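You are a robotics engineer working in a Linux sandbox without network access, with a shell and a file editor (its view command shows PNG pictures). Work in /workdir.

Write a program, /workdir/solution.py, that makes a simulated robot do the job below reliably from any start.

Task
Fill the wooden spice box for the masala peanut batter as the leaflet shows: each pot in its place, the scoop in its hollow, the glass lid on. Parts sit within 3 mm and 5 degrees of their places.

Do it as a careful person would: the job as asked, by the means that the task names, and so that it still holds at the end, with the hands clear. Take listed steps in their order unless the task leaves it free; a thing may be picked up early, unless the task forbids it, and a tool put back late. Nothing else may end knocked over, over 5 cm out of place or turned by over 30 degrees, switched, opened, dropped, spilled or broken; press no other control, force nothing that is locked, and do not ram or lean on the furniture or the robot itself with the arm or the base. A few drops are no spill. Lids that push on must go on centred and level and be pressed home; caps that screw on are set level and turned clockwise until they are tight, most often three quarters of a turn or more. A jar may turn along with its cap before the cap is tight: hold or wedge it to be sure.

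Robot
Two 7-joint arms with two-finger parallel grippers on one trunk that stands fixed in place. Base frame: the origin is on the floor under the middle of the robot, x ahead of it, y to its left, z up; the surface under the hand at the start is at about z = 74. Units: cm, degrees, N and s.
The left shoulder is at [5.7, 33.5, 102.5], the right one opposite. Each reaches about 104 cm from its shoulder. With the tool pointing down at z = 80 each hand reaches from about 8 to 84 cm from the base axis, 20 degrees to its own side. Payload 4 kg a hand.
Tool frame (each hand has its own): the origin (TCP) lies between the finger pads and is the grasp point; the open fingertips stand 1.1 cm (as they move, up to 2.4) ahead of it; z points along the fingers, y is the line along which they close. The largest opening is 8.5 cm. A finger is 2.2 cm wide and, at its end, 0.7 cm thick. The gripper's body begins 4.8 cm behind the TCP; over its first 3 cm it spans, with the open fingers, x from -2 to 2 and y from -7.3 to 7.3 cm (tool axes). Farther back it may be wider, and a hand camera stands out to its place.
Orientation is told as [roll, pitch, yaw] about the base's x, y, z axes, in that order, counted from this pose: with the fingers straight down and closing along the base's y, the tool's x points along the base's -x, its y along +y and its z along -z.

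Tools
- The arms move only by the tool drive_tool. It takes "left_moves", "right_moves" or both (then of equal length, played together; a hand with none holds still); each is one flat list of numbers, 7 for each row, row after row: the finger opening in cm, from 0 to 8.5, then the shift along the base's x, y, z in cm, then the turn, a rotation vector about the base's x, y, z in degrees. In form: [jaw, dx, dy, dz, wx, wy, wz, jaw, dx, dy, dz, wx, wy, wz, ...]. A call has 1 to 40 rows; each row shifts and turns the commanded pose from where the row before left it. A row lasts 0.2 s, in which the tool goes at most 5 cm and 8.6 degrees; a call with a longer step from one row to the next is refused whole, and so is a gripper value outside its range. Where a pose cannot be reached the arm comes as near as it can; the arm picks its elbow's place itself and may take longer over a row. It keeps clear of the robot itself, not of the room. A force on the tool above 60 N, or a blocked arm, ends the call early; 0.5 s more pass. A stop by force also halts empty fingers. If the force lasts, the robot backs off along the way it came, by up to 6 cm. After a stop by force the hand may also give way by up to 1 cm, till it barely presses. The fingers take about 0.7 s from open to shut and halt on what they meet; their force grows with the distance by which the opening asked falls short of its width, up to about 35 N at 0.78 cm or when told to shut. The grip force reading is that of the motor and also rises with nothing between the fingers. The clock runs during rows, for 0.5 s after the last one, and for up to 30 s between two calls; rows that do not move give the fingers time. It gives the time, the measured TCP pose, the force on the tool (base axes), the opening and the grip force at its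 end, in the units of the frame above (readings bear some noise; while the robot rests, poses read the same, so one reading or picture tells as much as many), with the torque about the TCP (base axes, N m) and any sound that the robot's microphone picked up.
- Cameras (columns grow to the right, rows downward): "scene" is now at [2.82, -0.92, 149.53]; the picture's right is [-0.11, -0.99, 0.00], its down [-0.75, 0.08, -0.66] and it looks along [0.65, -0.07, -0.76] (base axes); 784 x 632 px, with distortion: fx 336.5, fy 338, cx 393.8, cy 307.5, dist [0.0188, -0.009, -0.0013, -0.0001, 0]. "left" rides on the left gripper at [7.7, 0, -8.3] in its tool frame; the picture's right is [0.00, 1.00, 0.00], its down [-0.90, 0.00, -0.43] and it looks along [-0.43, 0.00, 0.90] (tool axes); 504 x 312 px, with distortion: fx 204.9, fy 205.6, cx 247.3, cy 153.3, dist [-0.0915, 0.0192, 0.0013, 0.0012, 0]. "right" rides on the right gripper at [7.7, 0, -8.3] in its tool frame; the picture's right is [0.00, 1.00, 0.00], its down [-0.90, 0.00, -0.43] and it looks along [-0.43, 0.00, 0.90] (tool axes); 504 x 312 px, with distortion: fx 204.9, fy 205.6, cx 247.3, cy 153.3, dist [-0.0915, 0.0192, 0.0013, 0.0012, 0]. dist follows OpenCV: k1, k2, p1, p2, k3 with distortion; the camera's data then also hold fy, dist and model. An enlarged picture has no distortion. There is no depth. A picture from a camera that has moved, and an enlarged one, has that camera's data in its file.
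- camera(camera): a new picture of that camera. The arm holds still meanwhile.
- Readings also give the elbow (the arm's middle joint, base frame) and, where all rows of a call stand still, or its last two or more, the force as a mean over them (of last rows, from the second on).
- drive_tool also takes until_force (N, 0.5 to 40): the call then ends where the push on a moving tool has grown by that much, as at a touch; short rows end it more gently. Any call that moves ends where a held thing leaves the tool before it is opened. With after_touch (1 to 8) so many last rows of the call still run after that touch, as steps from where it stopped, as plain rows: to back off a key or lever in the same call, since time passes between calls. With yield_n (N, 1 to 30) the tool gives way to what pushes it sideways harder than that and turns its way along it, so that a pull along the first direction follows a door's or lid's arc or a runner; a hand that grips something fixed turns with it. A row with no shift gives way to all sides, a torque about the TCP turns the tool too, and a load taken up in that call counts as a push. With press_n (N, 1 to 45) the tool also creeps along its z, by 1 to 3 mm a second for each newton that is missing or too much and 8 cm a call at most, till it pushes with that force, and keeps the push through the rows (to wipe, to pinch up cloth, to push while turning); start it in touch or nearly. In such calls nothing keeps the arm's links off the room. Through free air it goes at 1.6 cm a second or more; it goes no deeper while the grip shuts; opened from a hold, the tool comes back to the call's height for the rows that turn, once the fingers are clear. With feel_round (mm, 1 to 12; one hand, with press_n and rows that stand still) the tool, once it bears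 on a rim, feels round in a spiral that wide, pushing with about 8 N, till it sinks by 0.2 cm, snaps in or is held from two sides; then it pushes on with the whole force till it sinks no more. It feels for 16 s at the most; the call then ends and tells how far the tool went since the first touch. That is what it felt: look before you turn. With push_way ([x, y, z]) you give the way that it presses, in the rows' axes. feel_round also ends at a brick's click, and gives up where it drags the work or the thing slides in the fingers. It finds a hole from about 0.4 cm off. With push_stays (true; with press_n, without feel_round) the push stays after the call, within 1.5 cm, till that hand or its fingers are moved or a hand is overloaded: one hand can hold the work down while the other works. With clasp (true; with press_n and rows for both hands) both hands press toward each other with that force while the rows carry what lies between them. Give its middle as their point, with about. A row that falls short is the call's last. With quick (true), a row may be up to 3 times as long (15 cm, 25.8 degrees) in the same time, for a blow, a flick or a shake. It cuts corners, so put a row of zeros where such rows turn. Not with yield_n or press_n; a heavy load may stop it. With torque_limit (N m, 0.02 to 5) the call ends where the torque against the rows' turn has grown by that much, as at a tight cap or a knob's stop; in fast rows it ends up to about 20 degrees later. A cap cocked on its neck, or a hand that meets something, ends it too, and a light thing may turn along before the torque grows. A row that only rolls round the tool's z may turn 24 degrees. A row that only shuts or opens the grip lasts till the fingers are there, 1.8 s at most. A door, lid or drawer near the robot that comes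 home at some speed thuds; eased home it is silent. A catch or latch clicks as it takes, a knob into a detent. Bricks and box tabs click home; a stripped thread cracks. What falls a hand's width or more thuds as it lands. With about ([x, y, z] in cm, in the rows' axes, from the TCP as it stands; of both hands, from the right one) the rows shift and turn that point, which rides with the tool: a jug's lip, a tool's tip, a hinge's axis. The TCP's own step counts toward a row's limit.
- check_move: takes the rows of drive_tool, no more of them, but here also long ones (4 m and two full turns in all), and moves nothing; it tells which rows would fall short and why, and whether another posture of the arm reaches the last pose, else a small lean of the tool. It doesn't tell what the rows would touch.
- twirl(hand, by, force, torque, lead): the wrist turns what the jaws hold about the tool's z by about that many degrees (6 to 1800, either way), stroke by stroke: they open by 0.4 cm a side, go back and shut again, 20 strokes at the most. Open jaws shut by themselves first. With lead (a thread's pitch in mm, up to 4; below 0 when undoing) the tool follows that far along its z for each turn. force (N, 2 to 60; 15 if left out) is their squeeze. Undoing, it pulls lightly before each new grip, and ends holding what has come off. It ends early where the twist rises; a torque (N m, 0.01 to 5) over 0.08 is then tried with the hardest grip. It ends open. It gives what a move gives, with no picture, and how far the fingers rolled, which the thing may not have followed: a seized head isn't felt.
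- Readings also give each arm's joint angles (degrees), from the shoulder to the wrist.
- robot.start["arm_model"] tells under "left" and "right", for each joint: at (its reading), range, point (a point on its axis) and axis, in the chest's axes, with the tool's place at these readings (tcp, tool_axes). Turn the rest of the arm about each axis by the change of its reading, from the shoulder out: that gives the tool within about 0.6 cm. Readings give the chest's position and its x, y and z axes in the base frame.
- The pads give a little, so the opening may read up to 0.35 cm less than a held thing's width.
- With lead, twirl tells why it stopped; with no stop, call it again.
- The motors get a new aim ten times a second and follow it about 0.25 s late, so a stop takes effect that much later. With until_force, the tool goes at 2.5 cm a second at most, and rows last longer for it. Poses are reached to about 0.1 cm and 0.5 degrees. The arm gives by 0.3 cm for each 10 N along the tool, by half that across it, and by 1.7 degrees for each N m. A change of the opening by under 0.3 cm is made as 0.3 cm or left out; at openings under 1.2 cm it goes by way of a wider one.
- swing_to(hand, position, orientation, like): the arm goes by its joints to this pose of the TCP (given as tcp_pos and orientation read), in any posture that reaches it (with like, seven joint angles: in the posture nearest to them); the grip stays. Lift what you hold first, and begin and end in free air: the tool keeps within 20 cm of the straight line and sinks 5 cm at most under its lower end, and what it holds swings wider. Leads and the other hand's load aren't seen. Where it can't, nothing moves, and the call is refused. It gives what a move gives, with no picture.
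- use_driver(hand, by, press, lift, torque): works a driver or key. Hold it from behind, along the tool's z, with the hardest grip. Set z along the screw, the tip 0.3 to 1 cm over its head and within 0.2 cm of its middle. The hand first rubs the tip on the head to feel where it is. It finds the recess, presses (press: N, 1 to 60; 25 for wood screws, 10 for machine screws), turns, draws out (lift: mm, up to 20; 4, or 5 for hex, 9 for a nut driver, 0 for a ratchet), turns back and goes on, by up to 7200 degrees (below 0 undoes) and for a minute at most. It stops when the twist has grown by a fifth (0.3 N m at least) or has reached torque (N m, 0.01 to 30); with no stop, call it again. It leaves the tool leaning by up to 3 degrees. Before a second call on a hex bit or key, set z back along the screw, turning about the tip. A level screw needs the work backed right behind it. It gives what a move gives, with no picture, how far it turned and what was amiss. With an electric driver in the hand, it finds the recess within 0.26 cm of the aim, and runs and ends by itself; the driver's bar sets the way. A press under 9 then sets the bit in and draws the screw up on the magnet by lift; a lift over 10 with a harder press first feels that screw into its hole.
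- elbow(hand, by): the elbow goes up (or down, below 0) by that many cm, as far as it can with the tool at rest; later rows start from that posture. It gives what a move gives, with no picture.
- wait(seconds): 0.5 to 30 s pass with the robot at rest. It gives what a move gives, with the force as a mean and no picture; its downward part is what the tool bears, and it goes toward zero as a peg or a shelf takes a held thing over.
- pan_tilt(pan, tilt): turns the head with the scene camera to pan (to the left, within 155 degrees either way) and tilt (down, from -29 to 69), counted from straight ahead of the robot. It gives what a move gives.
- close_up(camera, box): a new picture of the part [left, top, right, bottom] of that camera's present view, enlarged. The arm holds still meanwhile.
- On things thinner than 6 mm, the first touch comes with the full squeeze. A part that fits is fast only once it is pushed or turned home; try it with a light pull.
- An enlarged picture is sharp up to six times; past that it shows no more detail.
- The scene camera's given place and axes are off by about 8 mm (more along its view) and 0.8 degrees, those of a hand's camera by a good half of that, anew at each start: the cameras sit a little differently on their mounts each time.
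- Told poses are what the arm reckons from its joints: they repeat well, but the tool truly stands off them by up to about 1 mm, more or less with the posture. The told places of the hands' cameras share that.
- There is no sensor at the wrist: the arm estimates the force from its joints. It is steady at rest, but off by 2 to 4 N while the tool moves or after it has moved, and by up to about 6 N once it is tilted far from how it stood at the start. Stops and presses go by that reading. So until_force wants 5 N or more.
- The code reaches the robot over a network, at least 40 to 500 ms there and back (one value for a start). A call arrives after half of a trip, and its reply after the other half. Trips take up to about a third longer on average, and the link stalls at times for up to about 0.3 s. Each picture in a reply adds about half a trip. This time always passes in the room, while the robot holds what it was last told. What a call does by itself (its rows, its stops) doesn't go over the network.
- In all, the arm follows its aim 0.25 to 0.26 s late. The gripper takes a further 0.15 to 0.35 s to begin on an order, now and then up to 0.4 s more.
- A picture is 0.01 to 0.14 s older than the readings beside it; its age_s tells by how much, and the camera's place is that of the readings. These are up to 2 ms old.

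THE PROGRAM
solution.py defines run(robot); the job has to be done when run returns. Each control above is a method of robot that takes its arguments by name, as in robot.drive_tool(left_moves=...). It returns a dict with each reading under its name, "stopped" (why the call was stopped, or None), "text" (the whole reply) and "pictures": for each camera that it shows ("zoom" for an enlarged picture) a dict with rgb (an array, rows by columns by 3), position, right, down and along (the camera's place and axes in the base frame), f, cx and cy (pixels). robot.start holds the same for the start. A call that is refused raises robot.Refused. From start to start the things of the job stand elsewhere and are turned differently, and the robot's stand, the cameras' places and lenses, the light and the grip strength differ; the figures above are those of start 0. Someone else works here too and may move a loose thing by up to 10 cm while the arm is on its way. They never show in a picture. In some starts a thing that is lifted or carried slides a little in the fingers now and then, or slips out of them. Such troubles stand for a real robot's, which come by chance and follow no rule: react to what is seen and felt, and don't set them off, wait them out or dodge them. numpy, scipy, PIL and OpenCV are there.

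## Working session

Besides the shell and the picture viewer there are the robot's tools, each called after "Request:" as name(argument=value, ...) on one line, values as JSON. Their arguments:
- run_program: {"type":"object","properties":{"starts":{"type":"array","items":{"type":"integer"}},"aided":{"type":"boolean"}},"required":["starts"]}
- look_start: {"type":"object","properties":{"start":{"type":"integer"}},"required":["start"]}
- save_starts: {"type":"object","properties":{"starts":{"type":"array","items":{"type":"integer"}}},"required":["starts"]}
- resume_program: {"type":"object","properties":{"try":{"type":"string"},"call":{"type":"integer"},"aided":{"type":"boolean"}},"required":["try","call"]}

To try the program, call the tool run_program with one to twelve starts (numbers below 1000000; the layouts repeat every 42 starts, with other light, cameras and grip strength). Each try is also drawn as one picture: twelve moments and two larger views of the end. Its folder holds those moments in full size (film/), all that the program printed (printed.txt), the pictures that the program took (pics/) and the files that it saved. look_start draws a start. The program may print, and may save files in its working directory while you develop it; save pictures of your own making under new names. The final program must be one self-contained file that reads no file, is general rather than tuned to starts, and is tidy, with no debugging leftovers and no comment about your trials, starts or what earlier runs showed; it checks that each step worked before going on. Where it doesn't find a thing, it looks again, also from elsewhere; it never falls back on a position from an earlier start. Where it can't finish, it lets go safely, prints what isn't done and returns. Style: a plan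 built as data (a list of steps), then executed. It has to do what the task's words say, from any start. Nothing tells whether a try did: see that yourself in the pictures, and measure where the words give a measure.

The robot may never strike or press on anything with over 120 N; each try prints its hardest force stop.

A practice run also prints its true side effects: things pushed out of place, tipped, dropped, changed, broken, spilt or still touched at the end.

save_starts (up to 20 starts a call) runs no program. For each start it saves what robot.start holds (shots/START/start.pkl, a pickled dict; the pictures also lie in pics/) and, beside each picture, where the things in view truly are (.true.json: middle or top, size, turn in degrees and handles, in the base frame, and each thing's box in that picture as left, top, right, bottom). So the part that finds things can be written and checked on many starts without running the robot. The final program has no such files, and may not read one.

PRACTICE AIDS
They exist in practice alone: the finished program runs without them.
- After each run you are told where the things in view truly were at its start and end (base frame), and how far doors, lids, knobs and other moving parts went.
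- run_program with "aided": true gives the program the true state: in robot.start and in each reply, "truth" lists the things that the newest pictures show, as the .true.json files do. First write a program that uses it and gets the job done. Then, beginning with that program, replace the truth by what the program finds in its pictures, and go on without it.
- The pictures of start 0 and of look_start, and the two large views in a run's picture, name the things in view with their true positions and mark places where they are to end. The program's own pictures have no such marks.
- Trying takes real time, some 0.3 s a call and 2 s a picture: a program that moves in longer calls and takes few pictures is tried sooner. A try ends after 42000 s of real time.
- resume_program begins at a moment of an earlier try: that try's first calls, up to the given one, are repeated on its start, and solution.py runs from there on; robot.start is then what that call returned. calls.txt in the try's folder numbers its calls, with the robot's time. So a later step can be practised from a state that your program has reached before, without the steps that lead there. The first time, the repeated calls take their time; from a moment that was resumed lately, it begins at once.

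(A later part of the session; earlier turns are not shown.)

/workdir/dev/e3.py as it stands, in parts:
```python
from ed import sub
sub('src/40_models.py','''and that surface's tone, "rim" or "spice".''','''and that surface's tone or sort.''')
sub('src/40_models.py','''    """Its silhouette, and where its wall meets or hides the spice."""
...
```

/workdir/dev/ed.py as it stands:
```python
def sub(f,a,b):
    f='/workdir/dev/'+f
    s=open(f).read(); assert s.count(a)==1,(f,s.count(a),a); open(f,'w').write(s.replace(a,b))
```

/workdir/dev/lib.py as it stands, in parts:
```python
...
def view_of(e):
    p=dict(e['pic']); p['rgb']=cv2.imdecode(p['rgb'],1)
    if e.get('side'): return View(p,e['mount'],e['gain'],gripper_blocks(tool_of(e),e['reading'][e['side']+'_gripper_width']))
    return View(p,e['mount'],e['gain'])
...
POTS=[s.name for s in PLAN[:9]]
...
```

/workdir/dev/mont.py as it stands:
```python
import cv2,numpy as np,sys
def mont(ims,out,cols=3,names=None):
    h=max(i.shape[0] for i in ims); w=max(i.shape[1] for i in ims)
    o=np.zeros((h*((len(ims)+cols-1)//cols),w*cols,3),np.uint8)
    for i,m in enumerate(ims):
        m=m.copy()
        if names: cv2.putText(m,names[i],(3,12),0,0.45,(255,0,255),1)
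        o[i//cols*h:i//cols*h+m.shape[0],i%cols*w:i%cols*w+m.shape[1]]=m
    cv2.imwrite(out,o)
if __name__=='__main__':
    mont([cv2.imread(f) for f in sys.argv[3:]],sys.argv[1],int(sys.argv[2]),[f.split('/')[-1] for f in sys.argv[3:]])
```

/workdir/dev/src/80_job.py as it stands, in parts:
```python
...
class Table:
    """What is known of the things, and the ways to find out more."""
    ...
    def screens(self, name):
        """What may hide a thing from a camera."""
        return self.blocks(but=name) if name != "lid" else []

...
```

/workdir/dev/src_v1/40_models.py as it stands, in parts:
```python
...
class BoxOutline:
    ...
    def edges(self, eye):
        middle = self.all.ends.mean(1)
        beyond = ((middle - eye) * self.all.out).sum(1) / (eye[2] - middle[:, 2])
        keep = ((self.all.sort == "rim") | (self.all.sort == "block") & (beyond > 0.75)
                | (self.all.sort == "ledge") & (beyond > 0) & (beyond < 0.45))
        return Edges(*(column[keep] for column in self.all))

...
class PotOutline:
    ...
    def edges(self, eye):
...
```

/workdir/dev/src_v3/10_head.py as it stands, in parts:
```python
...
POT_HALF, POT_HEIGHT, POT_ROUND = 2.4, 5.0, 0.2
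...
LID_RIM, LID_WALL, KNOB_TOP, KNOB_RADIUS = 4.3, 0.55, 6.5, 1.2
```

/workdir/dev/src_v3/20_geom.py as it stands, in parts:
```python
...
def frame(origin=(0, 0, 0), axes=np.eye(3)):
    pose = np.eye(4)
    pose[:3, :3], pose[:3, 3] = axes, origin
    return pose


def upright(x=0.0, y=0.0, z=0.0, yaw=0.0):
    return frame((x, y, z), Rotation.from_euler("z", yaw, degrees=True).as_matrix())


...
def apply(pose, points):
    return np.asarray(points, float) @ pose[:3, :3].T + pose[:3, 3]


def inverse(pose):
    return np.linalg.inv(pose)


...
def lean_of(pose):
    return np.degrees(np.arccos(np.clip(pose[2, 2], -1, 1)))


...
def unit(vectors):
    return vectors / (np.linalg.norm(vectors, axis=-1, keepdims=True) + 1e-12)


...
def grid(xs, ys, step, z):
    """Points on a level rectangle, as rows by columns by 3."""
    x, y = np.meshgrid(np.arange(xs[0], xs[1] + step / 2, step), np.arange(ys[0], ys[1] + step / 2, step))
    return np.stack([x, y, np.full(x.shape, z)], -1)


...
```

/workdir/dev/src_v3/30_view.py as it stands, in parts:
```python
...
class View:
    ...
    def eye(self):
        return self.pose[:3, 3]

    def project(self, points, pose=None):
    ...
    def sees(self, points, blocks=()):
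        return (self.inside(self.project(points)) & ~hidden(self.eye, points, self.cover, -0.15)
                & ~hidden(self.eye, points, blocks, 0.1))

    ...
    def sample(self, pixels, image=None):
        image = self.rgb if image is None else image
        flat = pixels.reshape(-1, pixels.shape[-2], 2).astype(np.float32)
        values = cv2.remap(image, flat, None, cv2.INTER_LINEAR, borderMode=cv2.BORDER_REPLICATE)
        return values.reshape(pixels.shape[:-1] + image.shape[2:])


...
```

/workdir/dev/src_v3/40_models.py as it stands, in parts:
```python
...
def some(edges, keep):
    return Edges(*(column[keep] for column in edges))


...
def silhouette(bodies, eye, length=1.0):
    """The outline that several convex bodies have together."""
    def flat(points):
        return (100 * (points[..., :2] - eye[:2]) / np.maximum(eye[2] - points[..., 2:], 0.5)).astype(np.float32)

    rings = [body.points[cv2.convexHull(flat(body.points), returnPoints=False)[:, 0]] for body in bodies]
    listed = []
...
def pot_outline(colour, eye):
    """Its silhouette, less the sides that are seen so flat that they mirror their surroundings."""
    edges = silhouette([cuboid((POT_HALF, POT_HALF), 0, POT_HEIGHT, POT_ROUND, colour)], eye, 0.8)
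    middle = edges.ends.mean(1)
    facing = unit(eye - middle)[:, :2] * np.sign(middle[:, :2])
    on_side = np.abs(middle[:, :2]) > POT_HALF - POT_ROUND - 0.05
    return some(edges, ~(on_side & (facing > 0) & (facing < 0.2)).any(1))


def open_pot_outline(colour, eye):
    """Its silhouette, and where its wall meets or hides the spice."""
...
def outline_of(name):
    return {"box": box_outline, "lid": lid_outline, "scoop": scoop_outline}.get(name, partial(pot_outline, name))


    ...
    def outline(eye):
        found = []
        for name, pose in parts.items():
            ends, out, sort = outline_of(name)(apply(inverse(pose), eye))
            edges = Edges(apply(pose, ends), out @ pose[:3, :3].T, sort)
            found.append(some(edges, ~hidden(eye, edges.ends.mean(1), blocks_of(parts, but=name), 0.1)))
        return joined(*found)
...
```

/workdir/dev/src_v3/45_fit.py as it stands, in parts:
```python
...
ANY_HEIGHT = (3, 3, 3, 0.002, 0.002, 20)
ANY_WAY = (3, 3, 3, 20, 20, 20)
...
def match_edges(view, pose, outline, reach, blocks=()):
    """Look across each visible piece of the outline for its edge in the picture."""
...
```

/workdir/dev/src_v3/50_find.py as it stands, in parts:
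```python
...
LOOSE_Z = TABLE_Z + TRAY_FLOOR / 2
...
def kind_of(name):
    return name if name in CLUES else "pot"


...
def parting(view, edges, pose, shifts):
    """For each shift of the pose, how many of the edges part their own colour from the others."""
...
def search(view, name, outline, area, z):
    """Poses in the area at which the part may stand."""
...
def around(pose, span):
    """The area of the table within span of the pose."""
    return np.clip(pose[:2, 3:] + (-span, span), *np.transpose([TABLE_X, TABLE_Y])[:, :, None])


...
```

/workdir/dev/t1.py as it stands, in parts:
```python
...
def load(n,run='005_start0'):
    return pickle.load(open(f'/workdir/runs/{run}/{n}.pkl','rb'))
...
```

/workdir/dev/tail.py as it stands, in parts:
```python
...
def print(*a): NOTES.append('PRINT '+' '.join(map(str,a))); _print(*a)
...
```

View /tmp/v1.png

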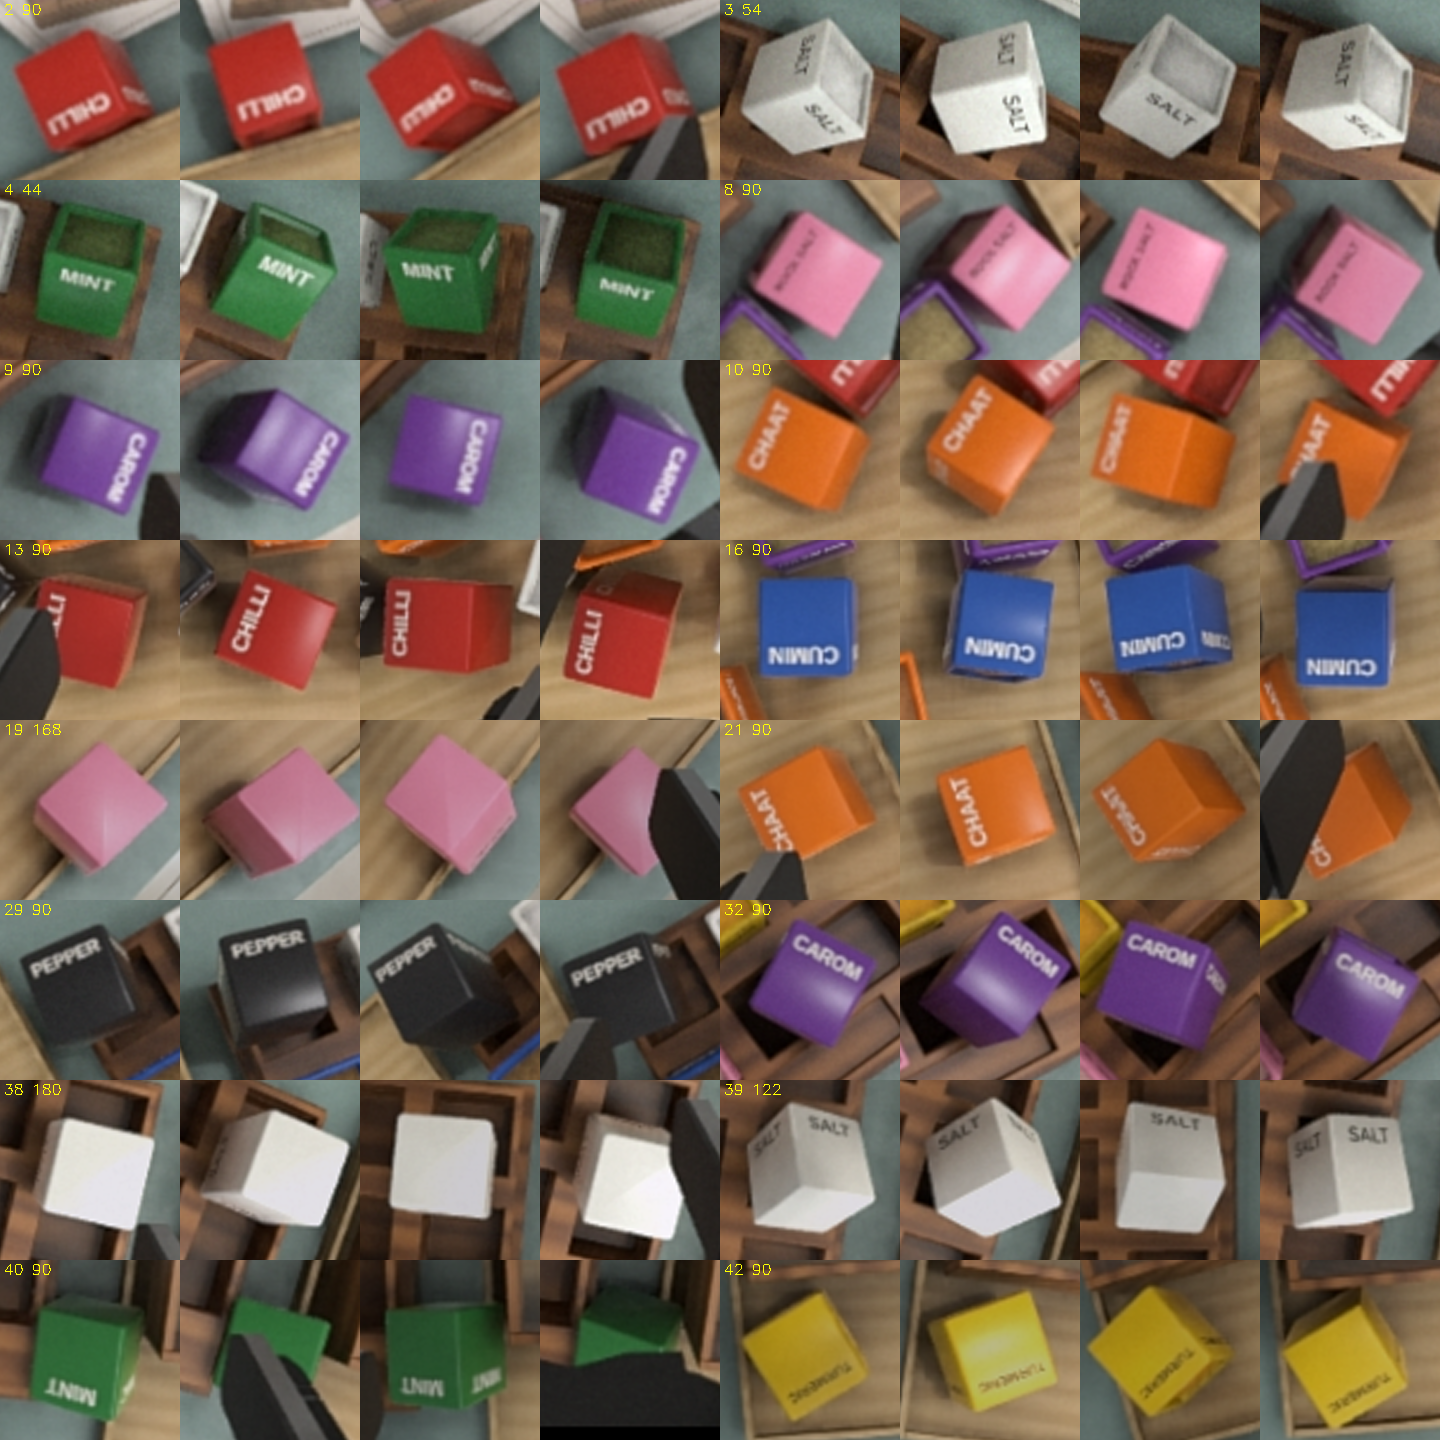

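View /tmp/v.png

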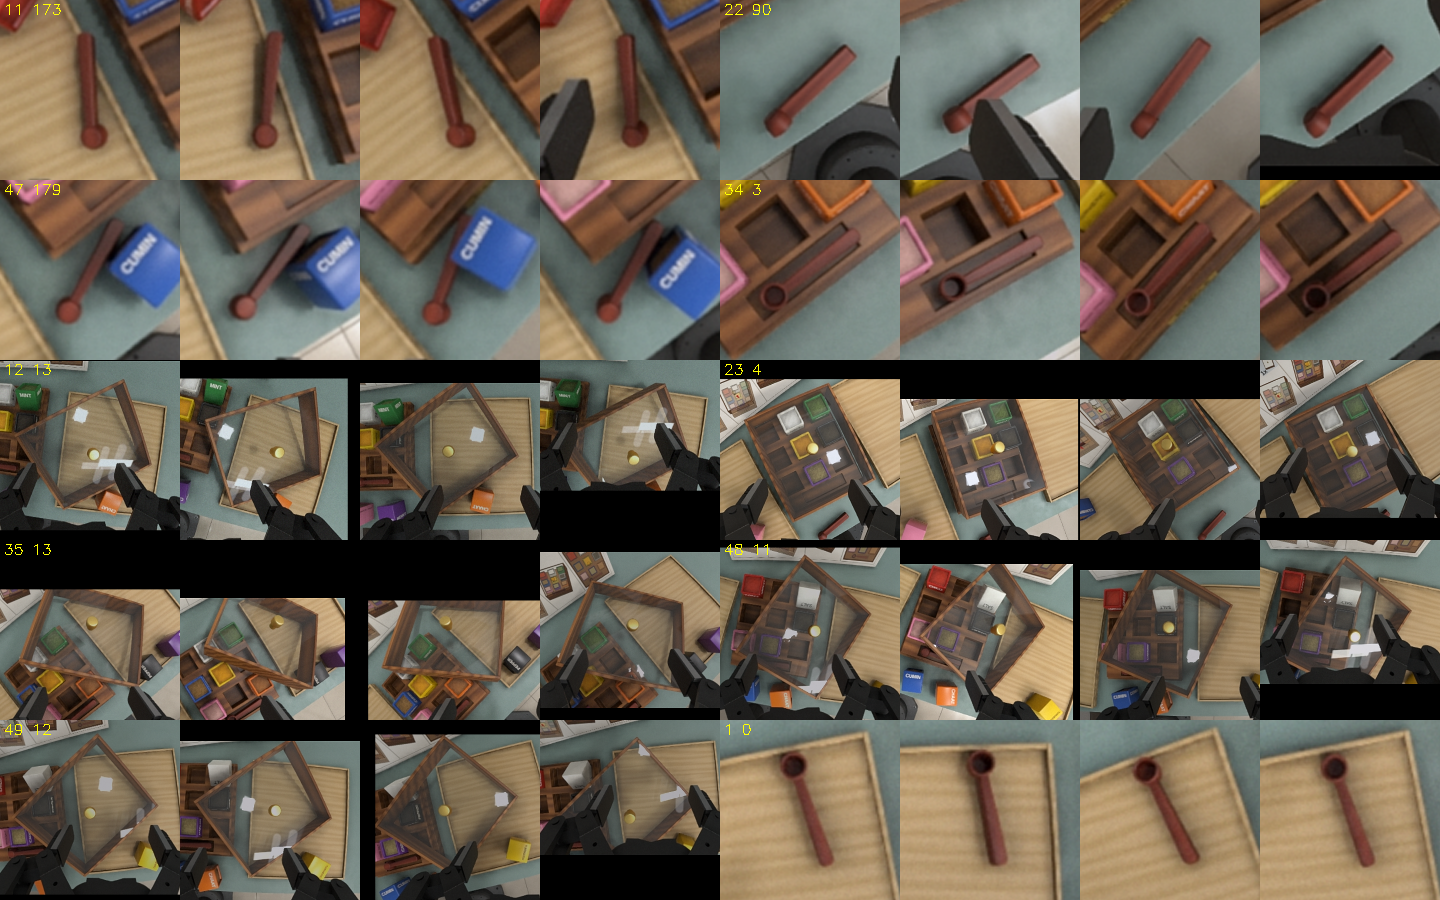

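```bash
cd /workdir/dev; python - <<'E'
from ed import sub
sub('src/40_models.py','''    def flat(points):
        return (100 * (points[..., :2] - eye[:2]) / np.maximum(eye[2] - points[..., 2:], 0.5)).astype(np.float32)

''','''    cloud = np.vstack([body.points for body in bodies])
    ahead = unit(np.clip(eye, cloud.min(0), cloud.max(0)) - eye)
    across = np.linalg.svd(ahead[None])[2][1:].T

    def flat(points):
        return (100 * (points - eye) @ across / ((points - eye) @ ahead[:, None] + 0.01)).astype(np.float32)

''')
sub('src/40_models.py','''    middle = edges.ends.mean(1)
    facing = unit(eye - middle)[:, :2] * np.sign(middle[:, :2])
    on_side = np.abs(middle[:, :2]) > POT_HALF - POT_ROUND - 0.05
''','''    middle = edges.ends.mean(1) - (0, 0, POT_HEIGHT / 2)
    facing = unit(eye - edges.ends.mean(1)) * np.sign(middle)
    on_side = np.abs(middle) > np.array([POT_HALF, POT_HALF, POT_HEIGHT / 2]) - POT_ROUND - 0.05
''')
E
cat > n1.py <<'E'
from lib import *
import time
MIDDLE={'pot':2.5,'scoop':.79,'lid':KNOB_TOP-.6}
def about(kind,R): m=frame((0,0,MIDDLE[kind])); return m@frame(axes=R)@inverse(m)
WAYS={'pot':Rotation.from_rotvec(list(itertools.product(range(-45,46,15),repeat=3)),degrees=True),
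 'scoop':Rotation.from_euler('xyz',list(itertools.product(range(0,360,45),range(-30,31,10),(-8,0,8,172,180,188))),degrees=True),
 'lid':Rotation.from_euler('xyz',list(itertools.product(range(-16,17,8),range(-16,17,8),range(-12,13,4))),degrees=True)}
def locate_fallen(views,name,outline,last,span,blocks,dbg=False):
    kind=kind_of(name)
    measure = partial(sighting, views, name, outline, blocks=blocks)
    seen = [measure(guess, freedom=ANY_HEIGHT, reaches=(1.2, 0.8, 0.5, 0.25, 0.12)) for z in (LOOSE_Z, LOOSE_Z + 2.6, LOOSE_Z + 5.2)
            for guess in search(views[0], name, outline, around(last, span), z)]
    if not seen: return None
    level = max(seen, key=lambda one: one.merit)
    shifts=np.array(list(itertools.product((-.7,-.35,0,.35,.7),(-.7,-.35,0,.35,.7),(-1.2,-.6,0,.6,1.2))))
    G=[]
    for R in WAYS[kind].as_matrix():
        pose=level.pose@about(kind,R); sc=0
        for v in views:
            E=outline(apply(inverse(pose),v.eye)); sc=sc+parting(v,E,pose,shifts)/len(E.sort)
        G.append((sc.max(),frame(shifts[sc.argmax()])@pose))
    G.sort(key=lambda g:-g[0])
    L=[measure(g,freedom=ANY_WAY,reaches=(.6,.4,.25,.12)) for _,g in G[:8]]
    best=max(L,key=lambda s:s.merit)
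    return level,best,L
if __name__=='__main__':
    D=pickle.load(open('F.pkl','rb')); R={}
    for k in (map(int,sys.argv[2:]) if len(sys.argv)>2 else range(int(sys.argv[1]),len(D),2)):
        d=D[k]; name=d['name']; views=[view_of(e) for e in d['es']]; e=d['es'][0]
        T=Table.__new__(Table); T.loose=dict(e['loose']); T.seated=e['seated']; t=time.time()
        r=locate_fallen(views,name,outline_of(name),T.loose[name],14,T.screens(name))
        if r is None: print(k,name,None); continue
        level,best,L=r; R[k]=best.pose; c=lambda p:apply(p,(0,0,{'scoop':.79,'lid':3.2}.get(name,2.5)))-d['t']['centre']
        tl=np.degrees(np.arccos(np.clip(np.abs(best.pose[2,:3]),0,1)))
        print(k,name,'tilt',d['t']['tilt'],'level %.2f'%level.merit,c(level.pose),'best %.2f'%best.merit,c(best.pose),tl.round(),round(lean_of(best.pose)),np.array([s.merit for s in L]),'%.0fs'%(time.time()-t),flush=True)
    pickle.dump(R,open(f'R{sys.argv[1]}.pkl','wb'))
E
(OMP_NUM_THREADS=1 python n1.py 0 > n0.out & OMP_NUM_THREADS=1 python n1.py 1 > n1.out; wait); cat n0.out n1.out | sort -n
```

```text
0 purple tilt 12 level 1.53 [ 0.17  0.42 -0.12] best 1.96 [0.18 0.16 0.05] [89. 79. 11.] 11 [1.96 1.96 1.37 1.96 1.96 1.96 1.96 1.38] 3s
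1 scoop tilt 0 level 1.60 [ 0.22  0.16 -0.11] best 1.64 [ 0.19  0.19 -0.06] [90. 85.  5.] 5 [1.5  1.5  1.64 1.64 1.54 1.64 1.53 1.54] 10s
2 red tilt 90 level 1.13 [ 0.01  0.15 -0.19] best 1.43 [ 0.24  0.39 -0.34] [84. 84.  9.] 9 [1.37 1.4  0.87 1.27 0.   1.43 1.1  1.31] 3s
3 white tilt 54 level 0.79 [ 1.15  0.06 -2.16] best 1.88 [0.01 0.02 0.03] [52. 58. 54.] 54 [1.08 1.67 1.67 1.53 1.88 1.87 1.03 1.02] 5s
4 green tilt 44 level 1.12 [-0.32  0.03  0.42] best 1.96 [ 0.03  0.04 -0.09] [47. 89. 43.] 43 [1.96 1.92 1.96 1.92 1.92 1.96 1.92 1.96] 3s
5 blue tilt 21 level 1.60 [ 0.07  0.58 -0.24] best 1.96 [-0.01  0.14  0.  ] [89. 70. 20.] 20 [1.95 1.95 1.95 1.96 1.11 1.26 1.95 1.95] 3s
6 yellow tilt 0 level 1.41 [0.01 0.01 0.02] best 1.57 [-0.05 -0.09 -0.  ] [86. 89.  4.] 4 [1.57 1.57 1.55 1.57 1.57 1.57 1.57 1.56] 3s
7 black tilt 0 level 1.54 [-0.    0.05 -0.07] best 1.48 [-0.01  0.12 -0.05] [90. 88.  2.] 2 [1.46 1.42 1.48 1.47 1.44 1.36 1.47 1.45] 4s
8 pink tilt 90 level 1.65 [0.08 0.08 0.1 ] best 1.79 [0.1  0.05 0.25] [87. 88.  3.] 3 [1.71 1.73 1.79 1.71 1.69 1.65 1.66 1.73] 3s
9 purple tilt 90 level 1.70 [0.05 0.05 0.09] best 1.60 [ 0.07 -0.   -0.02] [88. 89.  2.] 2 [1.5  1.57 1.6  1.53 1.54 1.59 1.54 1.33] 3s
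10 orange tilt 90 level 1.70 [-0.06  0.22 -0.  ] best 1.68 [-0.09  0.26 -0.03] [89. 89.  1.] 1 [1.68 1.63 1.67 1.38 1.68 1.25 1.68 1.11] 3s
11 scoop tilt 173 level 1.22 [-0.   -0.03  0.22] best 1.61 [-0.12  0.14  0.16] [86. 82.  8.] 172 [1.6  1.49 1.61 1.45 1.39 1.33 1.45 1.45] 11s
12 lid tilt 13 level 0.50 [0.03 0.   0.77] best 1.11 [ 0.01  0.09 -0.14] [90. 77. 13.] 13 [1.1  1.11 1.1  1.1  0.56 1.1  0.5  1.08] 6s
13 red tilt 90 level 0.93 [-0.53 -0.92 -0.46] best 0.88 [-0.85 -0.73 -0.4 ] [89. 75. 15.] 15 [0.88 0.76 0.69 0.7  0.84 0.75 0.75 0.79] 3s
14 white tilt 8 level 1.20 [ 0.15 -0.22 -0.03] best 1.45 [ 0.04 -0.38  0.53] [81. 87.  9.] 9 [1.31 1.38 0.97 1.21 1.33 1.39 1.45 1.32] 5s
15 green tilt 1 level 1.97 [-0.02 -0.06  0.11] best 1.98 [ 0.01 -0.02  0.11] [88. 90.  2.] 2 [1.97 1.97 1.97 1.97 1.98 1.97 1.97 1.97] 3s
16 blue tilt 90 level 1.41 [ 0.04 -0.16 -0.01] best 1.41 [ 0.   -0.14 -0.02] [90. 89.  2.] 2 [1.37 1.41 1.4  1.41 1.36 1.33 1.41 1.39] 3s
17 yellow tilt 0 level 1.48 [ 0.03 -0.11 -0.01] best 1.55 [ 0.07 -0.1  -0.03] [89. 89.  1.] 1 [1.54 1.55 1.49 1.54 1.51 1.52 1.5  1.51] 3s
18 black tilt 0 level 1.20 [ 0.13 -0.15 -0.09] best 1.35 [ 0.26 -0.02 -0.07] [86. 86.  6.] 6 [1.23 1.34 1.34 1.22 1.35 1.25 1.12 1.25] 4s
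19 pink tilt 168 level 1.17 [0.06 0.02 0.12] best 1.42 [-0.18 -0.03 -0.07] [80. 89. 10.] 10 [1.26 1.15 1.42 1.37 1.32 1.22 1.08 1.28] 3s
20 purple tilt 13 level 1.02 [ 0.1   0.01 -0.02] best 1.51 [ 0.21 -0.33  0.  ] [79. 84. 12.] 12 [1.51 1.5  1.5  1.5  1.5  1.08 1.11 1.17] 4s
21 orange tilt 90 level 1.07 [ 0.3  -0.28 -0.23] best 1.23 [ 0.57 -0.12 -0.21] [79. 87. 11.] 11 [1.22 1.23 1.02 0.91 1.04 1.23 1.09 1.  ] 3s
22 scoop tilt 90 level 1.21 [-0.03  0.08 -0.06] best 1.43 [ 0.15  0.2  -0.04] [88.  8. 83.] 97 [1.42 1.31 1.3  1.24 1.19 1.43 1.2  1.34] 10s
23 lid tilt 4 level 0.54 [ 0.1   0.06 -0.4 ] best 0.74 [-0.03 -0.12 -0.16] [90. 87.  3.] 3 [0.74 0.73 0.53 0.56 0.45 0.39 0.41 0.51] 6s
24 red tilt 53 level 0.87 [-0.4  -0.06 -0.5 ] best 1.32 [ 0.06 -0.16 -0.32] [51. 61. 52.] 52 [1.28 1.31 1.32 1.32 1.26 1.24 1.29 1.27] 3s
25 white tilt 0 level 1.48 [ 0.1  -0.09  0.08] best 1.50 [ 0.11 -0.09  0.06] [89. 90.  1.] 1 [1.49 1.5  1.49 1.49 1.49 1.5  1.5  1.49] 4s
26 green tilt 45 level 0.94 [ 0.68 -0.88 -2.65] best 1.79 [-0.09 -0.08  0.25] [60. 43. 62.] 62 [1.79 1.74 1.04 1.59 1.79 0.95 1.14 1.76] 3s
27 blue tilt 38 level 1.23 [ 0.21  0.44 -0.3 ] best 1.74 [ 0.05 -0.09  0.18] [88. 36. 54.] 54 [1.69 1.69 1.74 1.68 1.74 1.69 1.3  1.48] 3s
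28 yellow tilt 13 level 1.41 [ 0.49 -0.62 -0.43] best 1.55 [ 0.46 -0.27 -0.42] [89. 75. 15.] 15 [1.55 1.48 1.34 1.18 1.42 1.13 1.11 1.55] 3s
29 black tilt 90 level 1.14 [-1.14  0.29 -0.16] best 1.40 [ 0.06  0.14 -0.15] [89. 89.  2.] 2 [1.13 1.31 0.81 0.82 1.17 1.4  0.73 1.  ] 4s
30 pink tilt 54 level 1.04 [-0.14 -0.87 -1.83] best 1.72 [ 0.19 -0.01  0.1 ] [54. 57. 54.] 54 [1.71 1.71 1.71 1.46 1.52 1.72 1.49 1.55] 4s
31 purple tilt 0 level 1.33 [ 0.12 -0.29  0.1 ] best 1.46 [ 0.   -0.26  0.1 ] [86. 86.  5.] 5 [1.46 1.42 1.44 1.41 1.06 1.4  1.08 1.28] 3s
32 purple tilt 90 level 1.61 [ 0.13 -0.11  0.15] best 1.56 [ 0.22 -0.24  0.12] [90. 82.  8.] 8 [1.51 1.45 1.44 1.56 1.55 1.4  1.46 1.35] 3s
33 orange tilt 0 level 1.50 [ 0.04 -0.09 -0.04] best 1.51 [ 0.05 -0.1  -0.04] [89. 90.  1.] 1 [1.49 1.49 1.48 1.48 1.46 1.51 1.46 1.5 ] 3s
34 scoop tilt 3 level 1.33 [ 0.1  -0.12  0.08] best 1.43 [ 0.14 -0.08  0.49] [86. 89.  5.] 175 [1.38 1.37 1.42 1.38 1.37 1.31 1.43 1.37] 9s
35 lid tilt 13 level 0.51 [ 0.16 -0.24  1.47] best 1.09 [ 0.2  -0.01 -0.13] [87. 78. 12.] 12 [1.07 1.07 1.09 1.07 1.06 1.09 0.49 1.08] 6s
36 red tilt 36 level 0.83 [ 0.23 -0.61 -0.49] best 1.82 [-0.11  0.02 -0.09] [62. 71. 35.] 35 [1.82 1.82 1.82 1.82 1.82 1.82 1.82 1.72] 3s
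37 white tilt 0 level 1.97 [-0.09 -0.01  0.18] best 1.98 [-0.08  0.01  0.16] [90. 89.  1.] 1 [1.98 1.98 1.98 1.98 1.86 1.98 1.98 1.98] 4s
38 white tilt 180 level 1.69 [-0.06  0.13  0.2 ] best 1.68 [-0.09  0.1   0.19] [89. 89.  1.] 1 [1.68 1.68 1.68 1.68 1.68 1.68 1.68 1.59] 5s
39 white tilt 122 level 0.77 [-1.04  0.8  -2.48] best 1.87 [-0.04  0.14  0.19] [48. 59. 58.] 58 [0.65 1.87 1.67 1.6  1.59 0.72 1.87 1.68] 5s
40 green tilt 90 level 1.26 [-0.11  0.48 -0.16] best 1.82 [-0.1   0.07 -0.02] [68. 89. 22.] 22 [1.8  1.82 1.8  1.74 1.79 1.68 1.8  1.79] 3s
41 blue tilt 90 level 1.45 [ 0.   -0.03 -0.  ] best 1.63 [ 0.1  -0.07  0.1 ] [90. 82.  8.] 8 [1.61 1.58 1.58 1.59 1.52 1.59 1.61 1.63] 3s
42 yellow tilt 90 level 1.39 [-0.06  0.08  0.09] best 1.41 [-0.08  0.1   0.12] [85. 89.  5.] 5 [1.32 1.36 1.33 1.35 1.33 1.41 1.29 1.34] 3s
43 black tilt 0 level 1.73 [-0.    0.12  0.09] best 1.77 [0.02 0.17 0.04] [88. 90.  2.] 2 [1.72 1.59 1.7  1.31 1.73 1.72 1.72 1.77] 4s
44 pink tilt 18 level 1.36 [-0.46 -0.37 -0.13] best 1.97 [-0.1   0.04  0.08] [78. 77. 18.] 18 [1.97 1.97 1.97 1.97 1.97 1.97 1.97 1.97] 3s
45 purple tilt 0 level 1.94 [-0.04  0.01  0.05] best 1.95 [-0.05 -0.01  0.05] [90. 89.  1.] 1 [1.95 1.94 1.94 1.94 1.93 1.95 1.95 1.08] 3s
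46 orange tilt 63 level 0.63 [-0.15  0.73  2.49] best 1.54 [-0.04 -0.04 -0.02] [60. 64. 42.] 42 [0.86 1.53 1.54 1.45 1.5  1.46 1.54 0.82] 3s
47 scoop tilt 179 level 1.40 [-0.14 -0.03 -0.69] best 1.63 [-0.04  0.04  0.22] [89. 89.  1.] 179 [1.53 1.63 1.63 1.53 1.52 1.63 1.62 1.61] 9s
48 lid tilt 11 level 0.40 [-0.56  0.29  1.67] best 0.90 [ 0.01  0.1  -0.02] [87. 79. 12.] 12 [0.53 0.9  0.89 0.84 0.48 0.48 0.54 0.44] 6s
49 lid tilt 12 level 0.44 [0.09 0.38 2.47] best 1.18 [0.08 0.1  0.01] [88. 78. 12.] 12 [1.18 0.51 1.18 1.18 0.74 0.46 0.48 0.41] 8s
```

```bash
cd /workdir/dev; cat > n2.py <<'E'
from lib import *
from n1 import about
LIES={'pot':[(0,0),(90,0),(-90,0),(0,90),(0,-90),(180,0)],'scoop':[(0,0),(90,0),(180,0),(-90,0)]}
def lies(kind): return [about(kind,Rotation.from_euler('xy',t,degrees=True).as_matrix()) for t in LIES[kind]]
def marks(views,name,pose,blocks):
    inks=[];rims=[]
    for v in views:
        for side in (0,90,180,270):
            wall=pose@upright(yaw=side); strip=apply(wall,grid((3.5,4.3),(-1.3,1.3),0.1,POT_HALF)[...,::-1])
            mid=strip[13,4]; facing=unit(v.eye-mid)@wall[:3,0]
            if facing>.3 and v.sees(strip[::13,4],blocks).all():
                L=np.log(v.sample(v.project(strip)).mean(2)+20)
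                inks.append((facing,np.abs(L[2:]-L[:-2]).mean()))
        if unit(v.eye-apply(pose,(0,0,5)))@pose[:3,2]>.5:
            ol=lambda eye:(lambda E:some(E,E.sort!=name))(open_pot_outline(name,eye))
            m=match_edges(v,pose,ol,.2,blocks); rims.append((len(m.points),m.tried))
    return inks,rims
if __name__=='__main__':
    D=pickle.load(open('F.pkl','rb')); R={**pickle.load(open('R0.pkl','rb')),**pickle.load(open('R1.pkl','rb'))}
    for k in sorted(R):
        d=D[k]; name=d['name']
        if name not in POTS: continue
        views=[view_of(e) for e in d['es']]; e=d['es'][0]; T=Table.__new__(Table); T.loose=dict(e['loose']); T.seated=e['seated']
        out=[]
        for lie in lies('pot'):
            p=R[k]@lie; inks,rims=marks(views,name,p,T.screens(name))
            s=sum(f*(min(1,i/.06)-.5) for f,i in inks)+sum((a-.5*b)/16 for a,b in rims)
            out.append((s,round(lean_of(p)),' '.join('%.2f'%i for f,i in inks),' '.join('%d/%d'%r for r in rims)))
        out.sort(key=lambda o:-o[0])
        print(k,name,d['t']['tilt'],'OK ' if abs(out[0][1]-d['t']['tilt'])<16 else 'BAD','%.1f %d [%s] [%s]'%out[0],'| %.1f %d [%s] [%s]'%out[1])
E
python n2.py
```

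```text
0 purple 12 OK  1.6 11 [0.06 0.05 0.05] [15/16 15/16 12/16 8/16] | 0.0 89 [0.02 0.03 0.02 0.05 0.03 0.05] []
2 red 90 OK  1.9 96 [0.12 0.11 0.08 0.12] [] | 1.6 84 [0.06 0.06 0.02 0.06 0.05] []
3 white 54 OK  2.3 54 [0.10 0.11 0.08 0.12 0.15 0.12 0.07] [12/16 8/16] | -0.5 122 [0.02 0.02 0.02 0.02 0.02 0.02] []
4 green 44 OK  2.4 43 [0.15 0.13 0.17 0.15] [16/16 16/16] | 0.7 89 [0.04 0.03 0.04 0.06 0.04 0.02 0.04 0.03] []
5 blue 21 OK  0.8 20 [0.03 0.05 0.05] [12/16 9/16 9/16 10/16] | 0.2 89 [0.03 0.03 0.03 0.04 0.03 0.04] []
6 yellow 0 OK  1.7 4 [0.04] [15/16 15/16 13/16 15/16] | -0.1 176 [0.02] []
7 black 0 OK  2.2 2 [0.06 0.10] [16/16 16/16 15/16 15/16] | -0.0 178 [0.03] []
8 pink 90 OK  0.0 92 [] [] | 0.0 87 [] []
9 purple 90 OK  1.7 88 [0.07 0.07 0.07 0.05] [] | 1.0 89 [0.04 0.02 0.05 0.06 0.04] []
10 orange 90 OK  1.6 91 [0.08 0.08 0.04 0.09] [] | 0.2 89 [0.04 0.04 0.01 0.03] []
13 red 90 BAD 0.0 165 [0.03] [] | -0.3 105 [0.01 0.04 0.03 0.02 0.02] []
14 white 8 OK  0.7 9 [0.07 0.07] [10/16 8/16 12/16 6/16] | -0.2 171 [0.01 0.02] []
15 green 1 OK  2.2 2 [0.07] [16/16 16/16 16/16 16/16] | 0.7 92 [0.04 0.05 0.03 0.03 0.04] []
16 blue 90 OK  1.8 89 [0.14 0.12 0.02 0.10 0.14] [] | 1.7 90 [0.06 0.07 0.08 0.05] []
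17 yellow 0 OK  0.8 1 [0.04] [10/16 9/16 16/16 8/16] | -0.2 179 [0.01] []
18 black 0 OK  1.4 6 [] [16/16 16/16 12/16 11/16] | 0.0 174 [] []
19 pink 168 OK  -0.0 170 [0.03] [] | -1.1 91 [0.01 0.00 0.00] []
20 purple 13 OK  1.4 12 [0.08 0.06] [15/16 12/16 8/16 12/16] | 0.6 79 [0.04 0.04 0.04 0.04] []
21 orange 90 OK  1.4 87 [0.10 0.13 0.08] [] | -0.1 169 [0.01] []
24 red 53 OK  2.0 52 [0.10 0.08 0.08 0.04 0.10 0.08 0.11] [11/16] | 0.5 119 [0.04 0.02 0.04 0.03 0.04 0.07 0.03] []
25 white 0 OK  1.6 1 [0.07] [16/16 10/16 12/16 16/16] | -0.1 179 [0.02] []
26 green 45 OK  2.1 43 [0.05 0.07 0.10 0.08 0.04] [13/16 15/16 12/16] | -0.1 120 [0.04 0.03 0.02 0.04 0.02 0.04 0.02] []
27 blue 38 OK  0.8 36 [0.09 0.03 0.08 0.10] [10/16 8/16 5/16 8/16] | 0.6 88 [0.05 0.03 0.04 0.05 0.03 0.05 0.03] []
28 yellow 13 OK  1.0 15 [0.02 0.04 0.01 0.02 0.02] [16/16 14/16 12/16 10/16] | -0.1 165 [0.01] []
29 black 90 OK  1.8 91 [0.18 0.17 0.15 0.04 0.18] [] | 1.7 91 [0.10 0.11 0.07 0.02 0.11] []
30 pink 54 OK  0.2 54 [0.04 0.02 0.04 0.01 0.01 0.03 0.03] [10/16] | -0.4 123 [0.03 0.03 0.02 0.02 0.01] []
31 purple 0 OK  0.8 5 [] [12/16 12/16 12/16 9/16] | 0.0 175 [] []
32 purple 90 OK  1.8 82 [0.11 0.10 0.11 0.03 0.06] [] | 1.3 90 [0.09 0.05 0.05 0.04] []
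33 orange 0 OK  1.1 1 [0.04 0.04] [16/16 8/16 12/16 12/16] | -0.1 179 [0.01] []
36 red 36 OK  1.9 35 [0.09 0.08 0.04 0.09 0.10] [14/16 14/16 11/16] | -0.2 71 [0.04 0.02 0.02 0.04 0.02 0.04 0.03] []
37 white 0 OK  1.5 1 [0.08 0.09] [16/16 11/16 15/16 9/16] | -0.1 179 [0.01] []
38 white 180 OK  0.1 179 [0.05] [] | -1.0 89 [0.00 0.00 0.00 0.05] []
39 white 122 OK  1.9 122 [0.09 0.06 0.11 0.11 0.11 0.06] [] | -0.5 132 [0.00 0.03 0.00 0.04 0.00 0.03] []
40 green 90 OK  0.9 91 [0.14 0.04 0.13] [] | 0.1 158 [0.07 0.02] []
41 blue 90 OK  1.9 82 [0.07 0.07 0.07 0.07] [] | 1.1 90 [0.05 0.07 0.04 0.04] []
42 yellow 90 OK  0.5 85 [0.03 0.04 0.04 0.04] [] | 0.0 175 [] []
43 black 0 OK  2.0 2 [0.10] [16/16 16/16 12/16 16/16] | -0.1 178 [0.01] []
44 pink 18 OK  1.9 18 [0.03 0.02] [16/16 16/16 16/16 16/16] | -0.1 162 [0.01] []
45 purple 0 OK  1.8 1 [0.04] [16/16 12/16 16/16 16/16] | -0.0 179 [0.03] []
46 orange 63 OK  1.4 60 [0.06 0.02 0.05 0.02 0.08 0.07 0.04] [] | 0.1 138 [0.04 0.04 0.01 0.05 0.01] []
```

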